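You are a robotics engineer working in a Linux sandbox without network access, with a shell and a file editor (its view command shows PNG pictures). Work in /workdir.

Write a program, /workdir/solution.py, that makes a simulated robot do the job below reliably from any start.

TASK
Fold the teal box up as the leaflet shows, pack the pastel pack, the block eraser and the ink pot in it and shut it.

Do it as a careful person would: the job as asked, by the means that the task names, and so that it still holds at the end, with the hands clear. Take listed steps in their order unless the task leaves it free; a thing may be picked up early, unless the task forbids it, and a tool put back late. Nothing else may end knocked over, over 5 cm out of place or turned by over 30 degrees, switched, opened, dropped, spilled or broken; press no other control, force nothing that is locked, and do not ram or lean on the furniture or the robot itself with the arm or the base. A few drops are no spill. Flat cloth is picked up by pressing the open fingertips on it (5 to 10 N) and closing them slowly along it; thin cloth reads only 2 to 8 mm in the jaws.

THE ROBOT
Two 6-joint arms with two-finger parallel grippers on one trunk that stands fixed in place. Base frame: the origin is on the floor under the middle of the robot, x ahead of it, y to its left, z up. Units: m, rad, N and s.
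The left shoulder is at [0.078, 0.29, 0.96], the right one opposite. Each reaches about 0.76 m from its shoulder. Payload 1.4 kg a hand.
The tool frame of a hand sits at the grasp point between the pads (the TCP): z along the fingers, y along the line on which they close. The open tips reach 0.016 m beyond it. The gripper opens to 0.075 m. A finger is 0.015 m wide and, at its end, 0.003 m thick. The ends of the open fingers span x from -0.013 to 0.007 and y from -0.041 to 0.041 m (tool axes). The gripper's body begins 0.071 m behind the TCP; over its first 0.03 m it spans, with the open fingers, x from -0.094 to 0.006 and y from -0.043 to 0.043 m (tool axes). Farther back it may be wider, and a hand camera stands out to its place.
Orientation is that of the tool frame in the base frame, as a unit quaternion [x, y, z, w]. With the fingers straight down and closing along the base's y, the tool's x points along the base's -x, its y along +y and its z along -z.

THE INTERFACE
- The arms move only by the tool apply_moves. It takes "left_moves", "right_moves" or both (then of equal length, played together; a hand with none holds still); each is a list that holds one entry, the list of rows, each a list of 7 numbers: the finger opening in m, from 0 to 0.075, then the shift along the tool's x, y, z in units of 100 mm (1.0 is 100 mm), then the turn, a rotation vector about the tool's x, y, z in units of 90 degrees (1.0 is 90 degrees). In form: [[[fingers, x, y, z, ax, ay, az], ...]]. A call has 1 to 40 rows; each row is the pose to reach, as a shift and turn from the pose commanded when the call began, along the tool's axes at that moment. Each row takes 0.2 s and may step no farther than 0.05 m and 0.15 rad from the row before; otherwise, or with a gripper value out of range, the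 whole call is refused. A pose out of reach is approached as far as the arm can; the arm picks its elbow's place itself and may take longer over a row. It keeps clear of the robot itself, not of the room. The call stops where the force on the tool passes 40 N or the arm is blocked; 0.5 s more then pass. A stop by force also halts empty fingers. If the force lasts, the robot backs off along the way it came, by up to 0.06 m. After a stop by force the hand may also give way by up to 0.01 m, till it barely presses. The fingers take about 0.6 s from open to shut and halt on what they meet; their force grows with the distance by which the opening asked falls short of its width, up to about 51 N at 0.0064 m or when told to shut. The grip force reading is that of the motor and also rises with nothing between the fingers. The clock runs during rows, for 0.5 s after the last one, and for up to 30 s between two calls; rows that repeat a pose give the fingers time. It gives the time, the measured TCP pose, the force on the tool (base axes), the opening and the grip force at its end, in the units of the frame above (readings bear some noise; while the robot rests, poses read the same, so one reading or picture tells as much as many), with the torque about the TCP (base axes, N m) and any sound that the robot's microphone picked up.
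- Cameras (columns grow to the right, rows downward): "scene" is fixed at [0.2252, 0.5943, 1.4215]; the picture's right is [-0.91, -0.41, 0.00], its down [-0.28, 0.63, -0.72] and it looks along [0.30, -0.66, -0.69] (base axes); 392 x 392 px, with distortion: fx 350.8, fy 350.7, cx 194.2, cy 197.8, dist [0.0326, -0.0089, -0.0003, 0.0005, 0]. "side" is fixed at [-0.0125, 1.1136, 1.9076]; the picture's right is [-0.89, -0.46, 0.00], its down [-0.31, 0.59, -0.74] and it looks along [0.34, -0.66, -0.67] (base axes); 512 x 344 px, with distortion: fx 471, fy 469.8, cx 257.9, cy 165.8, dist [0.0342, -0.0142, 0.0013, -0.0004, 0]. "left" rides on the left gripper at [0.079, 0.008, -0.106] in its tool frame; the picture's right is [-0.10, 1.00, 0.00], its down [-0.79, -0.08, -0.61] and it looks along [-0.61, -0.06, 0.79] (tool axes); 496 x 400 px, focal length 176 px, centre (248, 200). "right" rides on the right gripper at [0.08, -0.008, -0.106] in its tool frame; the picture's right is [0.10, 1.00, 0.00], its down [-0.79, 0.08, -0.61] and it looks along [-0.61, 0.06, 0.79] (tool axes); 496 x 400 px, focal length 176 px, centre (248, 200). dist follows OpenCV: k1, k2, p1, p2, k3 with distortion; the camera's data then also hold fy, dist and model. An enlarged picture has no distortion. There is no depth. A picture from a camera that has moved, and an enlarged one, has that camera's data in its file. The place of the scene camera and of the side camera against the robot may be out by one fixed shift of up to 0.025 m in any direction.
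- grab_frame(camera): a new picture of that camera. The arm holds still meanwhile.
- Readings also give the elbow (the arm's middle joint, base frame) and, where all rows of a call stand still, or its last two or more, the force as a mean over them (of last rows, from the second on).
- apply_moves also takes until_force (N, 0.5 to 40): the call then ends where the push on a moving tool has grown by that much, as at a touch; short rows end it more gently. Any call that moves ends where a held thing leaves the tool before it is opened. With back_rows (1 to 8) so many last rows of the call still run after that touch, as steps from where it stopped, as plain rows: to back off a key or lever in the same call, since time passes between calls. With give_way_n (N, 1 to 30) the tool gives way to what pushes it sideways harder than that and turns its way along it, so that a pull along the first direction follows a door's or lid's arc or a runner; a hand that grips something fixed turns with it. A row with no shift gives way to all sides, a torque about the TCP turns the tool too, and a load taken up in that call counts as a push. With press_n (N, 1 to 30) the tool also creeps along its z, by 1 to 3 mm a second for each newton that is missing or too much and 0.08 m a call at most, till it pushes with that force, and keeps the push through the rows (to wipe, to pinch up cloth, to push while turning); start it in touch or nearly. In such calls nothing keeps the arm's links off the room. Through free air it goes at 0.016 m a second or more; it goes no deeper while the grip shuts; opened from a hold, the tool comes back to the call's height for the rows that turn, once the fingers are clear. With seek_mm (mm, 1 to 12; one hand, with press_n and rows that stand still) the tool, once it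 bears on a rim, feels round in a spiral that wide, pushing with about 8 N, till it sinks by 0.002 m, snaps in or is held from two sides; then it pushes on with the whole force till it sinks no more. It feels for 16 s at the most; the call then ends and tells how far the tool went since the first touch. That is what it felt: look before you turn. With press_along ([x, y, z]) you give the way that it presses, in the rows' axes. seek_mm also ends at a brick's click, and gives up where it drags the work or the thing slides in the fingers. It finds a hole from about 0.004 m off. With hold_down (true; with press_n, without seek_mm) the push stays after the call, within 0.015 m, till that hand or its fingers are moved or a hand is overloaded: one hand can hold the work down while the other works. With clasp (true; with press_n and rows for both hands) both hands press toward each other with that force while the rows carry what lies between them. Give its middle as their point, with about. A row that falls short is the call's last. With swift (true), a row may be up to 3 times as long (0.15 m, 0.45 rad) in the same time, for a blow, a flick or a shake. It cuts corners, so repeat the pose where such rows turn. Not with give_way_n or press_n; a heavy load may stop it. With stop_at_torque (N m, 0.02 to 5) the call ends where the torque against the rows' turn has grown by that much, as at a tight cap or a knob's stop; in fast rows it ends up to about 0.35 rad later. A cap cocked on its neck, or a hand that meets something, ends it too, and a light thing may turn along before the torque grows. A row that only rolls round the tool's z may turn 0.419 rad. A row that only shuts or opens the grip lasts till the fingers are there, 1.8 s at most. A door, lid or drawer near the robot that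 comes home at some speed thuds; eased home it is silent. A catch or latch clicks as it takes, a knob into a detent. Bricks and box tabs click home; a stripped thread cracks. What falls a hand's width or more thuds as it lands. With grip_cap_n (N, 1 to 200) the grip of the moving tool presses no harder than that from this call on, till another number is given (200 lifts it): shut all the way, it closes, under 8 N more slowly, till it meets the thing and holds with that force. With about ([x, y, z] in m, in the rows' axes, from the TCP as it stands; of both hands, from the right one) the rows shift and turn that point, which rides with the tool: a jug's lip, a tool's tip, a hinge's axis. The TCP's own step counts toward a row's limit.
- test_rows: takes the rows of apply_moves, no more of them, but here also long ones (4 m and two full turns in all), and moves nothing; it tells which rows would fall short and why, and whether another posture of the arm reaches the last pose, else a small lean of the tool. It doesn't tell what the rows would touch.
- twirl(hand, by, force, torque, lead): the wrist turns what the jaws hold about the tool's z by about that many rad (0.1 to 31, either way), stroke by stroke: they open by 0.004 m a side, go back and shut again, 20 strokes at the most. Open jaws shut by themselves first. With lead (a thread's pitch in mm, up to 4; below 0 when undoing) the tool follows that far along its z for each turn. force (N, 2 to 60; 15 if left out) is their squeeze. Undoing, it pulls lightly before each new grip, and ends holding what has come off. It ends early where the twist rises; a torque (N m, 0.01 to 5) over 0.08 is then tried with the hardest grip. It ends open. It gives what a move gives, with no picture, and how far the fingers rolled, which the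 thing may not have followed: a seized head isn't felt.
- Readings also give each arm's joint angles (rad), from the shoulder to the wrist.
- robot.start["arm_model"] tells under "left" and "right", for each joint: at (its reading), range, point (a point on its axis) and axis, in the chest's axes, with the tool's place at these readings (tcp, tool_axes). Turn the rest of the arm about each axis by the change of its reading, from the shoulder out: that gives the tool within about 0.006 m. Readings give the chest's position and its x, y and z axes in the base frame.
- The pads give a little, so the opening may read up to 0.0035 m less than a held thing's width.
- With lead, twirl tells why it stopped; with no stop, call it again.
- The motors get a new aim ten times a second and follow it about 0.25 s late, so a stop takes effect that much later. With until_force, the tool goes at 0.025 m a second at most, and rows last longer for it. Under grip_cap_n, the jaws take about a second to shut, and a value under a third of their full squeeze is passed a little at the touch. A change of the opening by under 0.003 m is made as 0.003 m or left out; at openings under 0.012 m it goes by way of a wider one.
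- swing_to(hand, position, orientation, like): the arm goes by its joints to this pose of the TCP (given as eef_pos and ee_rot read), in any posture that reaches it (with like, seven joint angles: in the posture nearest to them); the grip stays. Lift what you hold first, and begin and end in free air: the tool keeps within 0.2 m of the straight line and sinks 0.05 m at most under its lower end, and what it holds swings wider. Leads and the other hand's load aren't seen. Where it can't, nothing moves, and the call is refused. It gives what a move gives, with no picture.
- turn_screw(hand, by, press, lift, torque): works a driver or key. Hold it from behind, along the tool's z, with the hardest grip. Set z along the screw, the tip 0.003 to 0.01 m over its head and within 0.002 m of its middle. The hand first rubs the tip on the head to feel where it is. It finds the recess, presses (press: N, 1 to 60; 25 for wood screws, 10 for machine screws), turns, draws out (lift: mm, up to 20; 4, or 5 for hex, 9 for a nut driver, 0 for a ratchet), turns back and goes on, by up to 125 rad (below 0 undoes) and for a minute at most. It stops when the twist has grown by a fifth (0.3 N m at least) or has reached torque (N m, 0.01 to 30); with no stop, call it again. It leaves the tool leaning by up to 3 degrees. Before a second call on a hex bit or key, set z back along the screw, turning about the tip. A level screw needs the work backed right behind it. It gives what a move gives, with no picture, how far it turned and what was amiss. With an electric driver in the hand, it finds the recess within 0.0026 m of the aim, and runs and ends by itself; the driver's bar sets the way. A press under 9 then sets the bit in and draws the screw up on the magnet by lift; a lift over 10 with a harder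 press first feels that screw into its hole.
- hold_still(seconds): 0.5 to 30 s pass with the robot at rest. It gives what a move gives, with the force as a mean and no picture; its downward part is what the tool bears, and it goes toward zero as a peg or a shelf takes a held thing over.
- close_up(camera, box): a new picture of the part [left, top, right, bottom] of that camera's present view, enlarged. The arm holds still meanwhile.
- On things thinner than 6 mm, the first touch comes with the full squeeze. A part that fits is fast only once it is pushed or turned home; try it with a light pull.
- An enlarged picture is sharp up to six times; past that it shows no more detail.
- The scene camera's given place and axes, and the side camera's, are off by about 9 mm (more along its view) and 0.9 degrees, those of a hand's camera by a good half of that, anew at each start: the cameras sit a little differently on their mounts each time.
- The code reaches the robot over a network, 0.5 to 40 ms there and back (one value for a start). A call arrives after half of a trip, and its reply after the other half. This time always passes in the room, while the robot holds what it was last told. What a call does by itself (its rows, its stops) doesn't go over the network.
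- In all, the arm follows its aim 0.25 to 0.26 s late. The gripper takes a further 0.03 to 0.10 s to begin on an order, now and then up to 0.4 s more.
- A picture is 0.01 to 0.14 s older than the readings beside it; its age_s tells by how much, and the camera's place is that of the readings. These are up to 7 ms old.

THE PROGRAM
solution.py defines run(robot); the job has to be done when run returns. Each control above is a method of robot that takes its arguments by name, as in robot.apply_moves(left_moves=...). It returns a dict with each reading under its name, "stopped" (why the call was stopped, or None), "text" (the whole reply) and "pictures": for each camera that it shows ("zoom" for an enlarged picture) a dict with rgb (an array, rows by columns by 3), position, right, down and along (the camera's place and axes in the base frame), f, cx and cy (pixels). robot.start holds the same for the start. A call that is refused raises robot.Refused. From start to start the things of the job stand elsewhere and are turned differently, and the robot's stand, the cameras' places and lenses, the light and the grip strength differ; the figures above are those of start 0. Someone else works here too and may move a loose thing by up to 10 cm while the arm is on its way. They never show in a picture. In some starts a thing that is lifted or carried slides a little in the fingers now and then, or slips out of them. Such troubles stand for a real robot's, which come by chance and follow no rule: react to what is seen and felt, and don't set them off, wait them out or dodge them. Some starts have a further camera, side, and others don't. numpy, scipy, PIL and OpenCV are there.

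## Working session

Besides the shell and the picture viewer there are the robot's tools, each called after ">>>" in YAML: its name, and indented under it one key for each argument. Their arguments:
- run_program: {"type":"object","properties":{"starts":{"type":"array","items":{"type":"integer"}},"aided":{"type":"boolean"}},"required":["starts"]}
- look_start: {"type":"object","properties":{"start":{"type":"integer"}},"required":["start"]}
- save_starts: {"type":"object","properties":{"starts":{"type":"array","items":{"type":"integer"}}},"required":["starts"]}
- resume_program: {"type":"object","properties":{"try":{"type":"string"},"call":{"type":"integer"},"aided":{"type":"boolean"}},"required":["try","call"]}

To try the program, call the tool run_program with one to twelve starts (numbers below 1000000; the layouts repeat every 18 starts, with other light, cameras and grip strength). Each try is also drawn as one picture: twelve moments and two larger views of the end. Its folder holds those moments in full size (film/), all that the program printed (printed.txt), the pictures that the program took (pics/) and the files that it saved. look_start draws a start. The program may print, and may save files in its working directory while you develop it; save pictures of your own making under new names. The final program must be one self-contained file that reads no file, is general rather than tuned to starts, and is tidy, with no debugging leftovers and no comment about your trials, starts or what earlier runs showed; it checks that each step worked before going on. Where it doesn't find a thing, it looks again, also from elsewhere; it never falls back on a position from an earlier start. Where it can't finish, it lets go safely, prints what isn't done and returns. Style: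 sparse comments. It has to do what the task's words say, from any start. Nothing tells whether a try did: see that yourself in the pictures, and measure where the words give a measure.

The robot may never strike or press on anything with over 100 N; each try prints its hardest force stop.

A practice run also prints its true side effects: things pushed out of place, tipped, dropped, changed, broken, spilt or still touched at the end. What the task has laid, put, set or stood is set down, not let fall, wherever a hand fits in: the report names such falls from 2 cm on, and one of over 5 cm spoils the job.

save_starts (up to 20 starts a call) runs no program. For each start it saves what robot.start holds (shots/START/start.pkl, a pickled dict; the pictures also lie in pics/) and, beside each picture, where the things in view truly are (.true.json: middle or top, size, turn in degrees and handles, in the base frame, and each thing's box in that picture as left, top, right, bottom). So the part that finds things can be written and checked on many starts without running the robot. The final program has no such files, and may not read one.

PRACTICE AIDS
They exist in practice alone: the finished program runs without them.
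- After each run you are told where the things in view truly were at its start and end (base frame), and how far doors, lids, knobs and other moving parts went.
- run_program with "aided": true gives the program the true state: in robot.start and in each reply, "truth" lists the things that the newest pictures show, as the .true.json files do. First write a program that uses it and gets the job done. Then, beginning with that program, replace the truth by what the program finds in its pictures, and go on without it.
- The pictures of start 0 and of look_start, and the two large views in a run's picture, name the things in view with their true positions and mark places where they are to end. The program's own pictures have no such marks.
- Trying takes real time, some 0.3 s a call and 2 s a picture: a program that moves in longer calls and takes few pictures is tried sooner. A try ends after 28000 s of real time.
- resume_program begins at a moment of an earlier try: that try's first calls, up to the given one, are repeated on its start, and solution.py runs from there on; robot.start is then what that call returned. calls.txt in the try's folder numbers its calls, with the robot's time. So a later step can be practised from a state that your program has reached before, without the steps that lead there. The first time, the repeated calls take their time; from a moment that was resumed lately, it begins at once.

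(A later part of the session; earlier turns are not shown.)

>>> run_program:
  starts: [246,300,318,336,204,222]
  aided: true

```text
start 246: the program ran to its end; ended at 1200 s after 583 calls; force stops 0; side effects: none; picture: runs/084_start246/film.png
truly, at the start (base frame, m): teal box middle [0.433, 0.058, 0.742], turned 87.0 degrees; pastel pack middle [0.268, -0.112, 0.748], turned 77.0 degrees; teal box inside top [0.432, 0.058, 0.743], turned 87.0 degrees; block eraser middle [0.353, -0.169, 0.748], turned 7.0 degrees; ink pot middle [0.378, -0.236, 0.755], turned 95.0 degrees; teal box lid middle [0.267, 0.068, 0.742], turned to 0.1 degrees (shut 90.0, open 0.0); teal box back wall middle [0.348, 0.063, 0.742], turned to -0.0 degrees (shut 90.0, open 0.0); teal box lid flap middle [0.191, 0.073, 0.742], turned to -0.0 degrees (shut 90.0, open 0.0); teal box left lid wing middle [0.258, -0.045, 0.742], turned to 0.0 degrees (shut 90.0, open 0.0); teal box left back ear middle [0.341, -0.06, 0.742], turned to 0.0 degrees (shut 90.0, open 0.0); teal box right lid wing middle [0.272, 0.181, 0.742], turned to 0.0 degrees (shut 90.0, open 0.0); teal box left side middle [0.426, -0.065, 0.742], turned to -0.0 degrees (shut 90.0, open 0.0); teal box right back ear middle [0.356, 0.186, 0.742], turned to 0.0 degrees (shut 90.0, open 0.0); teal box left front ear middle [0.514, -0.07, 0.742], turned to -0.0 degrees (shut 90.0, open 0.0); teal box right side middle [0.441, 0.181, 0.742], turned to -0.0 degrees (shut 90.0, open 0.0); teal box front wall middle [0.519, 0.053, 0.742], turned to -0.1 degrees (shut 90.0, open 0.0)
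truly, at the end (base frame, m): teal box middle [0.366, 0.095, 0.741], turned -88.0 degrees; pastel pack middle [0.369, 0.049, 0.751], turned 92.0 degrees; teal box inside top [0.367, 0.095, 0.743], turned -88.0 degrees; block eraser middle [0.355, 0.113, 0.751], turned -103.0 degrees; ink pot middle [0.378, 0.16, 0.758], turned -179.0 degrees; folded red t-shirt middle [0.342, 0.326, 0.771], turned -88.0 degrees; folded red t-shirt middle [0.353, 0.329, 0.75], turned -92.0 degrees; painting t-shirt middle [0.417, 0.574, 0.766], its own corners (two of the hem, then the upper outer ends) [[0.435, 0.566, 0.741], [0.401, 0.625, 0.741], [0.379, 0.661, 0.745], [0.483, 0.501, 0.741]], the middle of its top edge [0.417, 0.689, 0.741], 24% lying open; teal box left side middle [0.361, 0.197, 0.763], turned to 89.0 degrees (shut 90.0, open 0.0); teal box left lid wing middle [0.364, 0.192, 0.769], turned to 90.7 degrees (shut 90.0, open 0.0); teal box left front ear middle [0.302, 0.167, 0.763], turned to 89.5 degrees (shut 90.0, open 0.0); teal box left back ear middle [0.423, 0.175, 0.763], turned to 89.5 degrees (shut 90.0, open 0.0); teal box wall top middle [0.305, 0.093, 0.785], turned to 83.7 degrees (shut 90.0, open 0.0); teal box lid middle [0.371, 0.095, 0.785], turned to 90.6 degrees (shut 90.0, open 0.0); teal box lid flap middle [0.312, 0.093, 0.767], turned to 89.4 degrees (shut 90.0, open 0.0); teal box inner wall middle [0.309, 0.093, 0.764], turned to 95.3 degrees (shut 90.0, open 0.0)
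truly, parts that move: teal box lid turns from 90 (shut) to 0 (open) degrees: 0.1 at the start, -0.6 to 90.6 on the way, 90.6 at the end; teal box back wall turns from 90 (shut) to 0 (open) degrees: -0 at the start, -0.8 to 90.6 on the way, 89.4 at the end; teal box lid flap turns from 90 (shut) to 0 (open) degrees: -0 at the start, -0 to 117.6 on the way, 89.4 at the end; teal box left lid wing turns from 90 (shut) to 0 (open) degrees: 0 at the start, 0 to 153.6 on the way, 90.7 at the end; teal box left back ear turns from 90 (shut) to 0 (open) degrees: 0 at the start, -2.6 to 146.5 on the way, 89.5 at the end; teal box right lid wing turns from 90 (shut) to 0 (open) degrees: 0 at the start, 0 to 155.3 on the way, 92.6 at the end; teal box left side turns from 90 (shut) to 0 (open) degrees: -0 at the start, -0 to 135.7 on the way, 89 at the end; teal box right back ear turns from 90 (shut) to 0 (open) degrees: 0 at the start, -1 to 145.7 on the way, 89.5 at the end
The box is folded, packed and shut.

start 300: the program ran to its end; ended at 1094 s after 547 calls; force stops 1, the hardest at 43 N; side effects: none; picture: runs/084_start300/film.png
truly, at the start (base frame, m): teal box middle [0.433, 0.058, 0.742], turned 87.0 degrees; pastel pack middle [0.268, -0.112, 0.748], turned 77.0 degrees; teal box inside top [0.432, 0.058, 0.743], turned 87.0 degrees; block eraser middle [0.353, -0.169, 0.748], turned 7.0 degrees; ink pot middle [0.378, -0.236, 0.755], turned 95.0 degrees; teal box lid middle [0.267, 0.068, 0.742], turned to 0.1 degrees (shut 90.0, open 0.0); teal box lid flap middle [0.191, 0.073, 0.742], turned to -0.0 degrees (shut 90.0, open 0.0); teal box back wall middle [0.348, 0.063, 0.742], turned to -0.0 degrees (shut 90.0, open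 0.0); teal box left lid wing middle [0.258, -0.045, 0.742], turned to 0.0 degrees (shut 90.0, open 0.0); teal box right lid wing middle [0.272, 0.181, 0.742], turned to 0.0 degrees (shut 90.0, open 0.0); teal box left back ear middle [0.341, -0.06, 0.742], turned to 0.0 degrees (shut 90.0, open 0.0); teal box right back ear middle [0.356, 0.186, 0.742], turned to 0.0 degrees (shut 90.0, open 0.0); teal box left side middle [0.426, -0.065, 0.742], turned to -0.0 degrees (shut 90.0, open 0.0); teal box right side middle [0.441, 0.181, 0.742], turned to -0.0 degrees (shut 90.0, open 0.0); folded red t-shirt middle [0.345, 0.32, 0.771], turned -89.0 degrees; teal box front wall middle [0.519, 0.053, 0.742], turned to -0.1 degrees (shut 90.0, open 0.0)
truly, at the end (base frame, m): teal box middle [0.366, 0.093, 0.741], turned -88.0 degrees; pastel pack middle [0.365, 0.046, 0.751], turned 91.0 degrees; teal box inside top [0.368, 0.094, 0.743], turned -88.0 degrees; folded red t-shirt middle [0.341, 0.326, 0.771], turned -87.0 degrees; folded red t-shirt middle [0.354, 0.327, 0.75], turned -90.0 degrees; painting t-shirt middle [0.417, 0.574, 0.766], its own corners (two of the hem, then the upper outer ends) [[0.435, 0.566, 0.741], [0.401, 0.625, 0.741], [0.379, 0.661, 0.745], [0.483, 0.501, 0.741]], the middle of its top edge [0.417, 0.689, 0.741], 24% lying open; teal box left side middle [0.363, 0.195, 0.763], turned to 89.8 degrees (shut 90.0, open 0.0); teal box left lid wing middle [0.368, 0.19, 0.769], turned to 90.9 degrees (shut 90.0, open 0.0); teal box left front ear middle [0.303, 0.166, 0.763], turned to 89.5 degrees (shut 90.0, open 0.0); teal box left back ear middle [0.425, 0.172, 0.763], turned to 89.3 degrees (shut 90.0, open 0.0); teal box wall top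 middle [0.305, 0.092, 0.785], turned to 83.1 degrees (shut 90.0, open 0.0); teal box lid middle [0.373, 0.094, 0.785], turned to 92.3 degrees (shut 90.0, open 0.0); teal box lid flap middle [0.313, 0.092, 0.769], turned to 87.0 degrees (shut 90.0, open 0.0); teal box inner wall middle [0.309, 0.092, 0.764], turned to 95.9 degrees (shut 90.0, open 0.0); teal box front wall middle [0.302, 0.092, 0.763], turned to 89.3 degrees (shut 90.0, open 0.0); teal box back wall middle [0.431, 0.095, 0.763], turned to 87.0 degrees (shut 90.0, open 0.0)
truly, parts that move: teal box lid turns from 90 (shut) to 0 (open) degrees: 0.1 at the start, -2.2 to 92.3 on the way, 92.3 at the end; teal box lid flap turns from 90 (shut) to 0 (open) degrees: -0 at the start, -0 to 117.1 on the way, 87 at the end; teal box back wall turns from 90 (shut) to 0 (open) degrees: -0 at the start, -0.7 to 90.6 on the way, 87 at the end; teal box left lid wing turns from 90 (shut) to 0 (open) degrees: 0 at the start, 0 to 167.3 on the way, 90.9 at the end; teal box right lid wing turns from 90 (shut) to 0 (open) degrees: 0 at the start, 0 to 154.3 on the way, 91.9 at the end; teal box left back ear turns from 90 (shut) to 0 (open) degrees: 0 at the start, -2.2 to 148.3 on the way, 89.3 at the end; teal box right back ear turns from 90 (shut) to 0 (open) degrees: 0 at the start, -1.5 to 145.9 on the way, 89.3 at the end; teal box left side turns from 90 (shut) to 0 (open) degrees: -0 at the start, -0 to 135.6 on the way, 89.8 at the end
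Setback while trying to fold in the right front ear: a move was cut short.
The box is folded, packed and shut.

start 318: the program ran to its end; ended at 1142 s after 545 calls; force stops 0; side effects: none; picture: runs/084_start318/film.png
truly, at the start (base frame, m): teal box middle [0.433, 0.058, 0.742], turned 87.0 degrees; pastel pack middle [0.268, -0.112, 0.748], turned 77.0 degrees; teal box inside top [0.432, 0.058, 0.743], turned 87.0 degrees; block eraser middle [0.353, -0.169, 0.748], turned 7.0 degrees; ink pot middle [0.378, -0.236, 0.755], turned 95.0 degrees; teal box lid middle [0.267, 0.068, 0.742], turned to 0.1 degrees (shut 90.0, open 0.0); teal box lid flap middle [0.191, 0.073, 0.742], turned to -0.0 degrees (shut 90.0, open 0.0); teal box back wall middle [0.348, 0.063, 0.742], turned to -0.0 degrees (shut 90.0, open 0.0); teal box left lid wing middle [0.258, -0.045, 0.742], turned to 0.0 degrees (shut 90.0, open 0.0); teal box right lid wing middle [0.272, 0.181, 0.742], turned to 0.0 degrees (shut 90.0, open 0.0); teal box left back ear middle [0.341, -0.06, 0.742], turned to 0.0 degrees (shut 90.0, open 0.0); teal box right back ear middle [0.356, 0.186, 0.742], turned to 0.0 degrees (shut 90.0, open 0.0); teal box left side middle [0.426, -0.065, 0.742], turned to -0.0 degrees (shut 90.0, open 0.0); teal box right side middle [0.441, 0.181, 0.742], turned to -0.0 degrees (shut 90.0, open 0.0); teal box left front ear middle [0.514, -0.07, 0.742], turned to -0.0 degrees (shut 90.0, open 0.0); teal box front wall middle [0.519, 0.053, 0.742], turned to -0.1 degrees (shut 90.0, open 0.0)
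truly, at the end (base frame, m): teal box middle [0.364, 0.1, 0.741], turned -89.0 degrees; pastel pack middle [0.359, 0.051, 0.751], turned 91.0 degrees; teal box inside top [0.365, 0.1, 0.743], turned -89.0 degrees; block eraser middle [0.355, 0.106, 0.751], turned -105.0 degrees; ink pot middle [0.362, 0.156, 0.758], turned 180.0 degrees; folded red t-shirt middle [0.337, 0.335, 0.771], turned -85.0 degrees; folded red t-shirt middle [0.353, 0.338, 0.75], turned -88.0 degrees; painting t-shirt middle [0.417, 0.574, 0.766], its own corners (two of the hem, then the upper outer ends) [[0.435, 0.566, 0.741], [0.401, 0.625, 0.741], [0.379, 0.661, 0.745], [0.483, 0.501, 0.741]], the middle of its top edge [0.417, 0.689, 0.741], 24% lying open; teal box left lid wing middle [0.365, 0.197, 0.769], turned to 90.0 degrees (shut 90.0, open 0.0); teal box left side middle [0.362, 0.202, 0.763], turned to 89.0 degrees (shut 90.0, open 0.0); teal box left front ear middle [0.302, 0.174, 0.763], turned to 89.5 degrees (shut 90.0, open 0.0); teal box left back ear middle [0.423, 0.178, 0.763], turned to 89.4 degrees (shut 90.0, open 0.0); teal box wall top middle [0.303, 0.099, 0.785], turned to 84.8 degrees (shut 90.0, open 0.0); teal box lid middle [0.369, 0.1, 0.785], turned to 90.9 degrees (shut 90.0, open 0.0); teal box lid flap middle [0.31, 0.099, 0.768], turned to 88.9 degrees (shut 90.0, open 0.0); teal box inner wall middle [0.306, 0.099, 0.764], turned to 94.2 degrees (shut 90.0, open 0.0)
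truly, parts that move: teal box lid turns from 90 (shut) to 0 (open) degrees: 0.1 at the start, -0.5 to 90.9 on the way, 90.9 at the end; teal box lid flap turns from 90 (shut) to 0 (open) degrees: -0 at the start, -0 to 118.2 on the way, 88.9 at the end; teal box back wall turns from 90 (shut) to 0 (open) degrees: -0 at the start, -0.6 to 90.6 on the way, 88.8 at the end; teal box left lid wing turns from 90 (shut) to 0 (open) degrees: 0 at the start, 0 to 154.5 on the way, 90 at the end; teal box right lid wing turns from 90 (shut) to 0 (open) degrees: 0 at the start, 0 to 150.4 on the way, 89.6 at the end; teal box left back ear turns from 90 (shut) to 0 (open) degrees: 0 at the start, -2.8 to 144.4 on the way, 89.4 at the end; teal box right back ear turns from 90 (shut) to 0 (open) degrees: 0 at the start, -1.4 to 146.1 on the way, 89.4 at the end; teal box left side turns from 90 (shut) to 0 (open) degrees: -0 at the start, -0 to 135.8 on the way, 89 at the end
The box is folded, packed and shut.

start 336: the program ran to its end; ended at 503 s after 263 calls; force stops 0; side effects: none; picture: runs/084_start336/film.png
truly, at the start (base frame, m): teal box middle [0.433, 0.058, 0.742], turned 87.0 degrees; pastel pack middle [0.268, -0.112, 0.748], turned 77.0 degrees; teal box inside top [0.432, 0.058, 0.743], turned 87.0 degrees; block eraser middle [0.353, -0.169, 0.748], turned 7.0 degrees; ink pot middle [0.378, -0.236, 0.755], turned 95.0 degrees; teal box lid middle [0.267, 0.068, 0.742], turned to 0.1 degrees (shut 90.0, open 0.0); teal box lid flap middle [0.191, 0.073, 0.742], turned to -0.0 degrees (shut 90.0, open 0.0); teal box back wall middle [0.348, 0.063, 0.742], turned to -0.0 degrees (shut 90.0, open 0.0); teal box left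 lid wing middle [0.258, -0.045, 0.742], turned to 0.0 degrees (shut 90.0, open 0.0); teal box right lid wing middle [0.272, 0.181, 0.742], turned to 0.0 degrees (shut 90.0, open 0.0); teal box left back ear middle [0.341, -0.06, 0.742], turned to 0.0 degrees (shut 90.0, open 0.0); teal box right back ear middle [0.356, 0.186, 0.742], turned to 0.0 degrees (shut 90.0, open 0.0); teal box left side middle [0.426, -0.065, 0.742], turned to -0.0 degrees (shut 90.0, open 0.0); teal box right side middle [0.441, 0.181, 0.742], turned to -0.0 degrees (shut 90.0, open 0.0); folded red t-shirt middle [0.345, 0.32, 0.771], turned -89.0 degrees; teal box front wall middle [0.519, 0.053, 0.742], turned to -0.1 degrees (shut 90.0, open 0.0)
truly, at the end (base frame, m): teal box middle [0.419, 0.106, 0.742], turned 112.0 degrees; pastel pack middle [0.268, -0.115, 0.748], turned 76.0 degrees; teal box inside top [0.418, 0.106, 0.743], turned 112.0 degrees; block eraser middle [0.353, -0.169, 0.748], turned 7.0 degrees; ink pot middle [0.378, -0.236, 0.755], turned 95.0 degrees; folded red t-shirt middle [0.343, 0.324, 0.771], turned -86.0 degrees; folded red t-shirt middle [0.355, 0.326, 0.75], turned -91.0 degrees; painting t-shirt middle [0.417, 0.574, 0.766], its own corners (two of the hem, then the upper outer ends) [[0.435, 0.566, 0.741], [0.401, 0.625, 0.741], [0.379, 0.661, 0.745], [0.483, 0.501, 0.741]], the middle of its top edge [0.417, 0.689, 0.741], 24% lying open; teal box right side middle [0.379, 0.203, 0.763], turned to 80.7 degrees (shut 90.0, open 0.0); teal box right back ear middle [0.3, 0.171, 0.763], turned to -1.1 degrees (shut 90.0, open 0.0); teal box right front ear middle [0.461, 0.236, 0.763], turned to 1.4 degrees (shut 90.0, open 0.0); teal box right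 lid wing middle [0.22, 0.146, 0.742], turned to 0.0 degrees (shut 90.0, open 0.0); teal box left lid wing middle [0.306, -0.063, 0.742], turned to 0.0 degrees (shut 90.0, open 0.0); teal box back wall middle [0.34, 0.074, 0.742], turned to -0.0 degrees (shut 90.0, open 0.0); teal box front wall middle [0.499, 0.139, 0.742], turned to 0.1 degrees (shut 90.0, open 0.0); teal box wall top middle [0.522, 0.148, 0.742], turned to -0.0 degrees (shut 90.0, open 0.0)
truly, parts that move: teal box lid turns from 90 (shut) to 0 (open) degrees: 0.1 at the start, -0.2 to 0.1 on the way, 0 at the end; teal box lid flap turns from 90 (shut) to 0 (open) degrees: -0 at the start, -0 to -0 on the way, 0 at the end; teal box back wall turns from 90 (shut) to 0 (open) degrees: -0 at the start, -0.1 to 0.4 on the way, -0 at the end; teal box left lid wing turns from 90 (shut) to 0 (open) degrees: 0 at the start, 0 to 0 on the way, 0 at the end; teal box right lid wing turns from 90 (shut) to 0 (open) degrees: 0 at the start, 0 to 0 on the way, 0 at the end; teal box left back ear turns from 90 (shut) to 0 (open) degrees: 0 at the start, -1.4 to 0 on the way, -1.4 at the end; teal box right back ear turns from 90 (shut) to 0 (open) degrees: 0 at the start, -3.4 to 0 on the way, -1.1 at the end; teal box left side turns from 90 (shut) to 0 (open) degrees: -0 at the start, -0 to 124.5 on the way, 52.6 at the end
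Setback while trying to fold up the left side: a move was cut short.
Setback while trying to turn the lid away: the left side was missed.
Setback while trying to turn the lid away: the left side was missed.
Setback while trying to turn the lid away: the left side was missed.
Setback while trying to turn the lid away: the left side was missed.
Setback while trying to turn the lid away: the left side was missed.
Setback while trying to turn the lid away: the left side was missed.
Setback while trying to turn the lid away: the left side was missed.
Setback while trying to turn the lid away: the left side was missed.
Setback while trying to turn the lid away: the left side was missed.
Setback while trying to turn the lid away: the left side was missed.
Stopped: could not turn the lid away. Not done: turn the lid away, fold in the right back ear, fold in the right front ear, fold in the left back ear, fold in the left front ear, roll in the front wall, fold in the left wing, fold in the right wing, raise the back wall, fold in the flap, pack the things, shut the lid.

start 204: the program ran to its end; ended at 1022 s after 475 calls; force stops 0; side effects: none; picture: runs/084_start204/film.png
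truly, at the start (base frame, m): teal box middle [0.417, 0.035, 0.741], turned -59.0 degrees; pastel pack middle [0.273, -0.193, 0.748], turned 177.0 degrees; teal box inside top [0.419, 0.035, 0.743], turned -59.0 degrees; block eraser middle [0.384, -0.196, 0.748], turned 89.0 degrees; ink pot middle [0.57, -0.221, 0.755], turned 40.0 degrees; teal box left front ear middle [0.279, 0.095, 0.741], turned to -0.0 degrees (shut 90.0, open 0.0); teal box wall top middle [0.322, -0.022, 0.741], turned to -0.0 degrees (shut 90.0, open 0.0); teal box inner wall middle [0.301, -0.035, 0.741], turned to 0.0 degrees (shut 90.0, open 0.0); teal box front wall middle [0.343, -0.009, 0.741], turned to -0.0 degrees (shut 90.0, open 0.0); teal box left side middle [0.354, 0.14, 0.741], turned to 0.0 degrees (shut 90.0, open 0.0); teal box right front ear middle [0.405, -0.116, 0.741], turned to -0.0 degrees (shut 90.0, open 0.0); teal box left back ear middle [0.427, 0.184, 0.741], turned to 0.0 degrees (shut 90.0, open 0.0); teal box right side middle [0.48, -0.071, 0.741], turned to 0.0 degrees (shut 90.0, open 0.0); teal box back wall middle [0.491, 0.079, 0.741], turned to -0.0 degrees (shut 90.0, open 0.0); folded red t-shirt middle [0.395, 0.32, 0.771], turned -89.0 degrees; teal box left lid wing middle [0.504, 0.218, 0.741], turned to 0.0 degrees (shut 90.0, open 0.0)
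truly, at the end (base frame, m): teal box middle [0.362, 0.099, 0.741], turned -89.0 degrees; pastel pack middle [0.361, 0.052, 0.751], turned 91.0 degrees; teal box inside top [0.364, 0.099, 0.743], turned -89.0 degrees; block eraser middle [0.356, 0.104, 0.751], turned 75.0 degrees; ink pot middle [0.365, 0.147, 0.758], turned 75.0 degrees; folded red t-shirt middle [0.395, 0.32, 0.771], turned -89.0 degrees; folded red t-shirt middle [0.405, 0.324, 0.75], turned -91.0 degrees; teal box left lid wing middle [0.365, 0.196, 0.769], turned to 90.6 degrees (shut 90.0, open 0.0); teal box left side middle [0.36, 0.201, 0.763], turned to 89.1 degrees (shut 90.0, open 0.0); teal box left front ear middle [0.3, 0.173, 0.763], turned to 89.5 degrees (shut 90.0, open 0.0); painting t-shirt middle [0.467, 0.574, 0.766], its own corners (two of the hem, then the upper outer ends) [[0.485, 0.566, 0.741], [0.451, 0.625, 0.741], [0.429, 0.661, 0.745], [0.533, 0.501, 0.741]], the middle of its top edge [0.467, 0.689, 0.741], 24% lying open; teal box left back ear middle [0.422, 0.178, 0.763], turned to 89.3 degrees (shut 90.0, open 0.0); teal box wall top middle [0.301, 0.098, 0.785], turned to 87.3 degrees (shut 90.0, open 0.0); teal box lid middle [0.369, 0.099, 0.785], turned to 92.4 degrees (shut 90.0, open 0.0); teal box lid flap middle [0.309, 0.098, 0.768], turned to 86.9 degrees (shut 90.0, open 0.0); teal box inner wall middle [0.305, 0.098, 0.764], turned to 91.7 degrees (shut 90.0, open 0.0)
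truly, parts that move: teal box left front ear turns from 90 (shut) to 0 (open) degrees: -0 at the start, -5.7 to 143.5 on the way, 89.5 at the end; teal box wall top turns from 90 (shut) to 0 (open) degrees: -0 at the start, -0 to 95.1 on the way, 87.3 at the end; teal box inner wall turns from 90 (shut) to 0 (open) degrees: 0 at the start, 0 to 110.8 on the way, 91.7 at the end; teal box front wall turns from 90 (shut) to 0 (open) degrees: -0 at the start, -0 to 91.4 on the way, 89.3 at the end; teal box left side turns from 90 (shut) to 0 (open) degrees: 0 at the start, 0 to 137.1 on the way, 89.1 at the end; teal box right front ear turns from 90 (shut) to 0 (open) degrees: -0 at the start, -3.8 to 145.8 on the way, 89.5 at the end; teal box left back ear turns from 90 (shut) to 0 (open) degrees: 0 at the start, -5.6 to 144.2 on the way, 89.3 at the end; teal box right side turns from 90 (shut) to 0 (open) degrees: 0 at the start, 0 to 136.2 on the way, 89.1 at the end
The box is folded, packed and shut.

start 222: the program ran to its end; ended at 995 s after 483 calls; force stops 0; side effects: none; picture: runs/084_start222/film.png
truly, at the start (base frame, m): teal box middle [0.417, 0.035, 0.741], turned -59.0 degrees; pastel pack middle [0.273, -0.193, 0.748], turned 177.0 degrees; teal box inside top [0.419, 0.035, 0.743], turned -59.0 degrees; block eraser middle [0.384, -0.196, 0.748], turned 89.0 degrees; ink pot middle [0.57, -0.221, 0.755], turned 40.0 degrees; teal box left front ear middle [0.279, 0.095, 0.741], turned to -0.0 degrees (shut 90.0, open 0.0); teal box wall top middle [0.322, -0.022, 0.741], turned to -0.0 degrees (shut 90.0, open 0.0); teal box inner wall middle [0.301, -0.035, 0.741], turned to 0.0 degrees (shut 90.0, open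 0.0); teal box front wall middle [0.343, -0.009, 0.741], turned to -0.0 degrees (shut 90.0, open 0.0); teal box left side middle [0.354, 0.14, 0.741], turned to 0.0 degrees (shut 90.0, open 0.0); teal box right front ear middle [0.405, -0.116, 0.741], turned to -0.0 degrees (shut 90.0, open 0.0); teal box left back ear middle [0.427, 0.184, 0.741], turned to 0.0 degrees (shut 90.0, open 0.0); teal box back wall middle [0.491, 0.079, 0.741], turned to -0.0 degrees (shut 90.0, open 0.0); teal box right side middle [0.48, -0.071, 0.741], turned to 0.0 degrees (shut 90.0, open 0.0); folded red t-shirt middle [0.395, 0.32, 0.771], turned -89.0 degrees; teal box right back ear middle [0.553, -0.027, 0.741], turned to 0.0 degrees (shut 90.0, open 0.0)
truly, at the end (base frame, m): teal box middle [0.363, 0.094, 0.741], turned -91.0 degrees; pastel pack middle [0.361, 0.046, 0.751], turned 90.0 degrees; teal box inside top [0.365, 0.094, 0.743], turned -91.0 degrees; block eraser middle [0.357, 0.108, 0.751], turned 59.0 degrees; ink pot middle [0.376, 0.142, 0.758], turned 59.0 degrees; folded red t-shirt middle [0.395, 0.32, 0.771], turned -89.0 degrees; folded red t-shirt middle [0.405, 0.324, 0.75], turned -91.0 degrees; teal box left side middle [0.365, 0.196, 0.763], turned to 89.2 degrees (shut 90.0, open 0.0); teal box left lid wing middle [0.369, 0.191, 0.768], turned to 90.6 degrees (shut 90.0, open 0.0); teal box left front ear middle [0.303, 0.169, 0.763], turned to 89.5 degrees (shut 90.0, open 0.0); painting t-shirt middle [0.467, 0.574, 0.766], its own corners (two of the hem, then the upper outer ends) [[0.485, 0.566, 0.741], [0.451, 0.625, 0.741], [0.429, 0.661, 0.745], [0.533, 0.501, 0.741]], the middle of its top edge [0.467, 0.689, 0.741], 24% lying open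; teal box left back ear middle [0.425, 0.17, 0.763], turned to 89.4 degrees (shut 90.0, open 0.0); teal box wall top middle [0.302, 0.095, 0.785], turned to 87.2 degrees (shut 90.0, open 0.0); teal box lid middle [0.37, 0.094, 0.784], turned to 93.5 degrees (shut 90.0, open 0.0); teal box lid flap middle [0.311, 0.094, 0.766], turned to 86.0 degrees (shut 90.0, open 0.0); teal box front wall middle [0.299, 0.095, 0.763], turned to 89.3 degrees (shut 90.0, open 0.0)
truly, parts that move: teal box left front ear turns from 90 (shut) to 0 (open) degrees: -0 at the start, -2.2 to 147.6 on the way, 89.5 at the end; teal box wall top turns from 90 (shut) to 0 (open) degrees: -0 at the start, -0 to 96.6 on the way, 87.2 at the end; teal box inner wall turns from 90 (shut) to 0 (open) degrees: 0 at the start, 0 to 110.4 on the way, 91.9 at the end; teal box front wall turns from 90 (shut) to 0 (open) degrees: -0 at the start, -0 to 91.3 on the way, 89.3 at the end; teal box left side turns from 90 (shut) to 0 (open) degrees: 0 at the start, 0 to 135.4 on the way, 89.2 at the end; teal box right front ear turns from 90 (shut) to 0 (open) degrees: -0 at the start, -2.7 to 145.1 on the way, 89.5 at the end; teal box left back ear turns from 90 (shut) to 0 (open) degrees: 0 at the start, -2.2 to 148.1 on the way, 89.4 at the end; teal box back wall turns from 90 (shut) to 0 (open) degrees: -0 at the start, -0.7 to 90.6 on the way, 87.1 at the end
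The box is folded, packed and shut.
```

```bash
cd /workdir; awk '/^MARK 00/{f=1} f' runs/084_start336/log.txt | cut -c1-190 | head -42; echo; awk '/^MARK 03/{f=1} /^MARK 04/{f=0} f' runs/084_start300/log.txt | cut -c1-190 | head -20
```

```text
MARK 00 71 t98 {'LBE': -1, 'LS': 68, 'LFE': -1}
75 look r 176 0.87 LS 71(68) | 
76 hold r@2,46,-2 e2,1,-5 f0,-8,-20 g0 | 
lift right side pitch 0
79 look l 135 0.85 | 
80 edge l@-1,-137,2 e-1,4,2 f0,15,0 g41 | 
pry 8/0/5 11/0/7 14/0/10 18/0/12 27/1/20 28/1/21 46/2/37
89 look r 128 0.90 LS 75(68) | box 0.434 0.057 177 t0 RS 45
93 look r 145 0.87 LS 74(68) | 
94 hold r@4,48,-5 e4,3,-8 f0,-4,-19 g0 | 
lift right side pitch 0
103 over l@-1,-79,26 e-1,1,0 f-1,4,-3 g41 | box 0.434 0.058 176 t0 RS 134
106 look r 113 0.76 LS 75(68) RS 54(81) | RBE -1 RS 81 RFE -1
107 look l 138 0.82 LS 75(68) RS 78(81) | 
MARK 01 107 t170 {'LBE': -1, 'RBE': -1, 'LS': 68, 'RS': 81, 'RFE': -1, 'LFE': -1}
berth 410,100 201.0 gain 0.087
111 look l 137 0.78 LS 74(68) | 
118 carried l@69,-148,26 e1,1,-1 f0,-1,2 g2 | box 0.414 0.110 -159 t1 RFE 0
120 look l 158 0.93 LS 73(68) | box 0.415 0.109 -159 t0
swing 405,40/225 388,40/240 371,40/255 357,40/270 349,40/285 341,40/300 333,40/315 330,50/330 330,70/345 330,60
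123 look l 136 0.81 LS 72(68) | 
126 !! turn the lid away: the left side was missed  | LS 53
130 look l 330 0.92 RS 84(80) | 
swing 405,40/225 388,40/240 371,40/255 357,40/270 349,40/285 341,40/300 333,40/315 330,50/330 330,60/345 330,60
134 look l 133 0.84 LS 55(53) RS 84(80) | 
138 !! turn the lid away: the left side was missed  | 
142 look l 340 0.95 RS 83(80) | 
swing 405,40/225 388,40/240 371,40/255 357,40/270 349,40/285 341,40/300 333,40/315 330,50/330 330,60/345 330,60
148 look l 136 0.87 LS 55(53) RS 83(80) | 
152 !! turn the lid away: the left side was missed  | box 0.417 0.107 -158 t0
156 look l 344 0.93 LS 55(53) RS 83(80) | 
swing 405,40/225 388,40/240 371,40/255 357,40/270 349,40/285 341,40/300 333,40/315 330,50/330 330,60/345 330,60
160 look l 139 0.85 LS 56(53) RS 83(80) | 
162 !! turn the lid away: the left side was missed  | 
166 look l 348 0.93 LS 56(53) RS 83(80) | 
swing 405,40/225 388,40/240 371,40/255 357,40/270 349,40/285 341,40/300 333,40/315 330,50/330 330,60/345 330,60
170 look l 139 0.87 LS 56(53) RS 83(80) | 
173 !! turn the lid away: the left side was missed  | box 0.419 0.105 -159 t0
177 look l 352 0.93 LS 56(53) RS 83(80) | 
swing 405,40/225 388,40/240 371,40/255 357,40/270 349,40/285 341,40/300 333,40/315 330,50/330 330,60/345 330,60
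180 look l 137 0.88 LS 56(53) RS 83(80) | 
183 !! turn the lid away: the left side was missed  | 

MARK 03 161 t278 {'LBE': -1, 'RBE': 86, 'LS': 80, 'RS': 79, 'RFE': 1, 'top': 1, 'LFE': -1, 'inner': 1}
plan right front ear 40,125 (80, -1, -24)
164 look r 149 0.71 | 
   >> 169 stopped in row 11 (right hand): the force on the tool passed its limit at 43 N (the readings are from after the stop); the commanded pose is now the measured one
169 !! fold in the right front ear: a move was cut short  | RS 92 front 0 RFE 33
177 look l 326 0.80 LS 87(80) RBE 91(86) | RS 80 RFE 20
berth 323,60 0.0 gain 0.039
183 look l 164 0.76 LS 88(80) RBE 89(86) | 
186 carried l@-4,95,29 e-1,1,0 f0,0,0 g2 | box 0.330 0.064 1 t0 LS 86
188 look l 181 0.86 LS 85(80) | LS 80
berth 323,60 0.0 gain 0.014
191 look l 172 0.80 LS 85(80) | 
194 carried l@0,98,26 e-1,2,-2 f0,0,0 g2 | box 0.331 0.062 2 t0 LS 84
196 look l 182 0.85 LS 85(80) RFE 17(20) | box 0.331 0.062 1 t0 LS 80
199 look l 150 0.79 LS 87(80) RFE 17(20) | 
200 hold l@-12,49,0 e-2,4,-3 f0,0,-19 g0 | 
plan right front ear 57,125 (80, -1, -24)
203 look r 193 0.69 LS 87(80) | 
205 rolled r@-47,-80,26 e-4,1,-1 f1,0,0 g5 | RS 82 RFE 118
209 look r 210 0.74 LS 86(80) RFE 70(64) | RS 78 RFE 64
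```

```bash
cd /workdir && ls && wc -l src/*.py
```

```text
dev
pics
runs
shots
solution.py
src
start0
tmp
    76 src/a_math.py
   299 src/b_model.py
   302 src/c_arm.py
   325 src/d_cell.py
   977 src/e_job.py
    19 src/f_run.py
    92 src/h_dev.py
  2090 total
```

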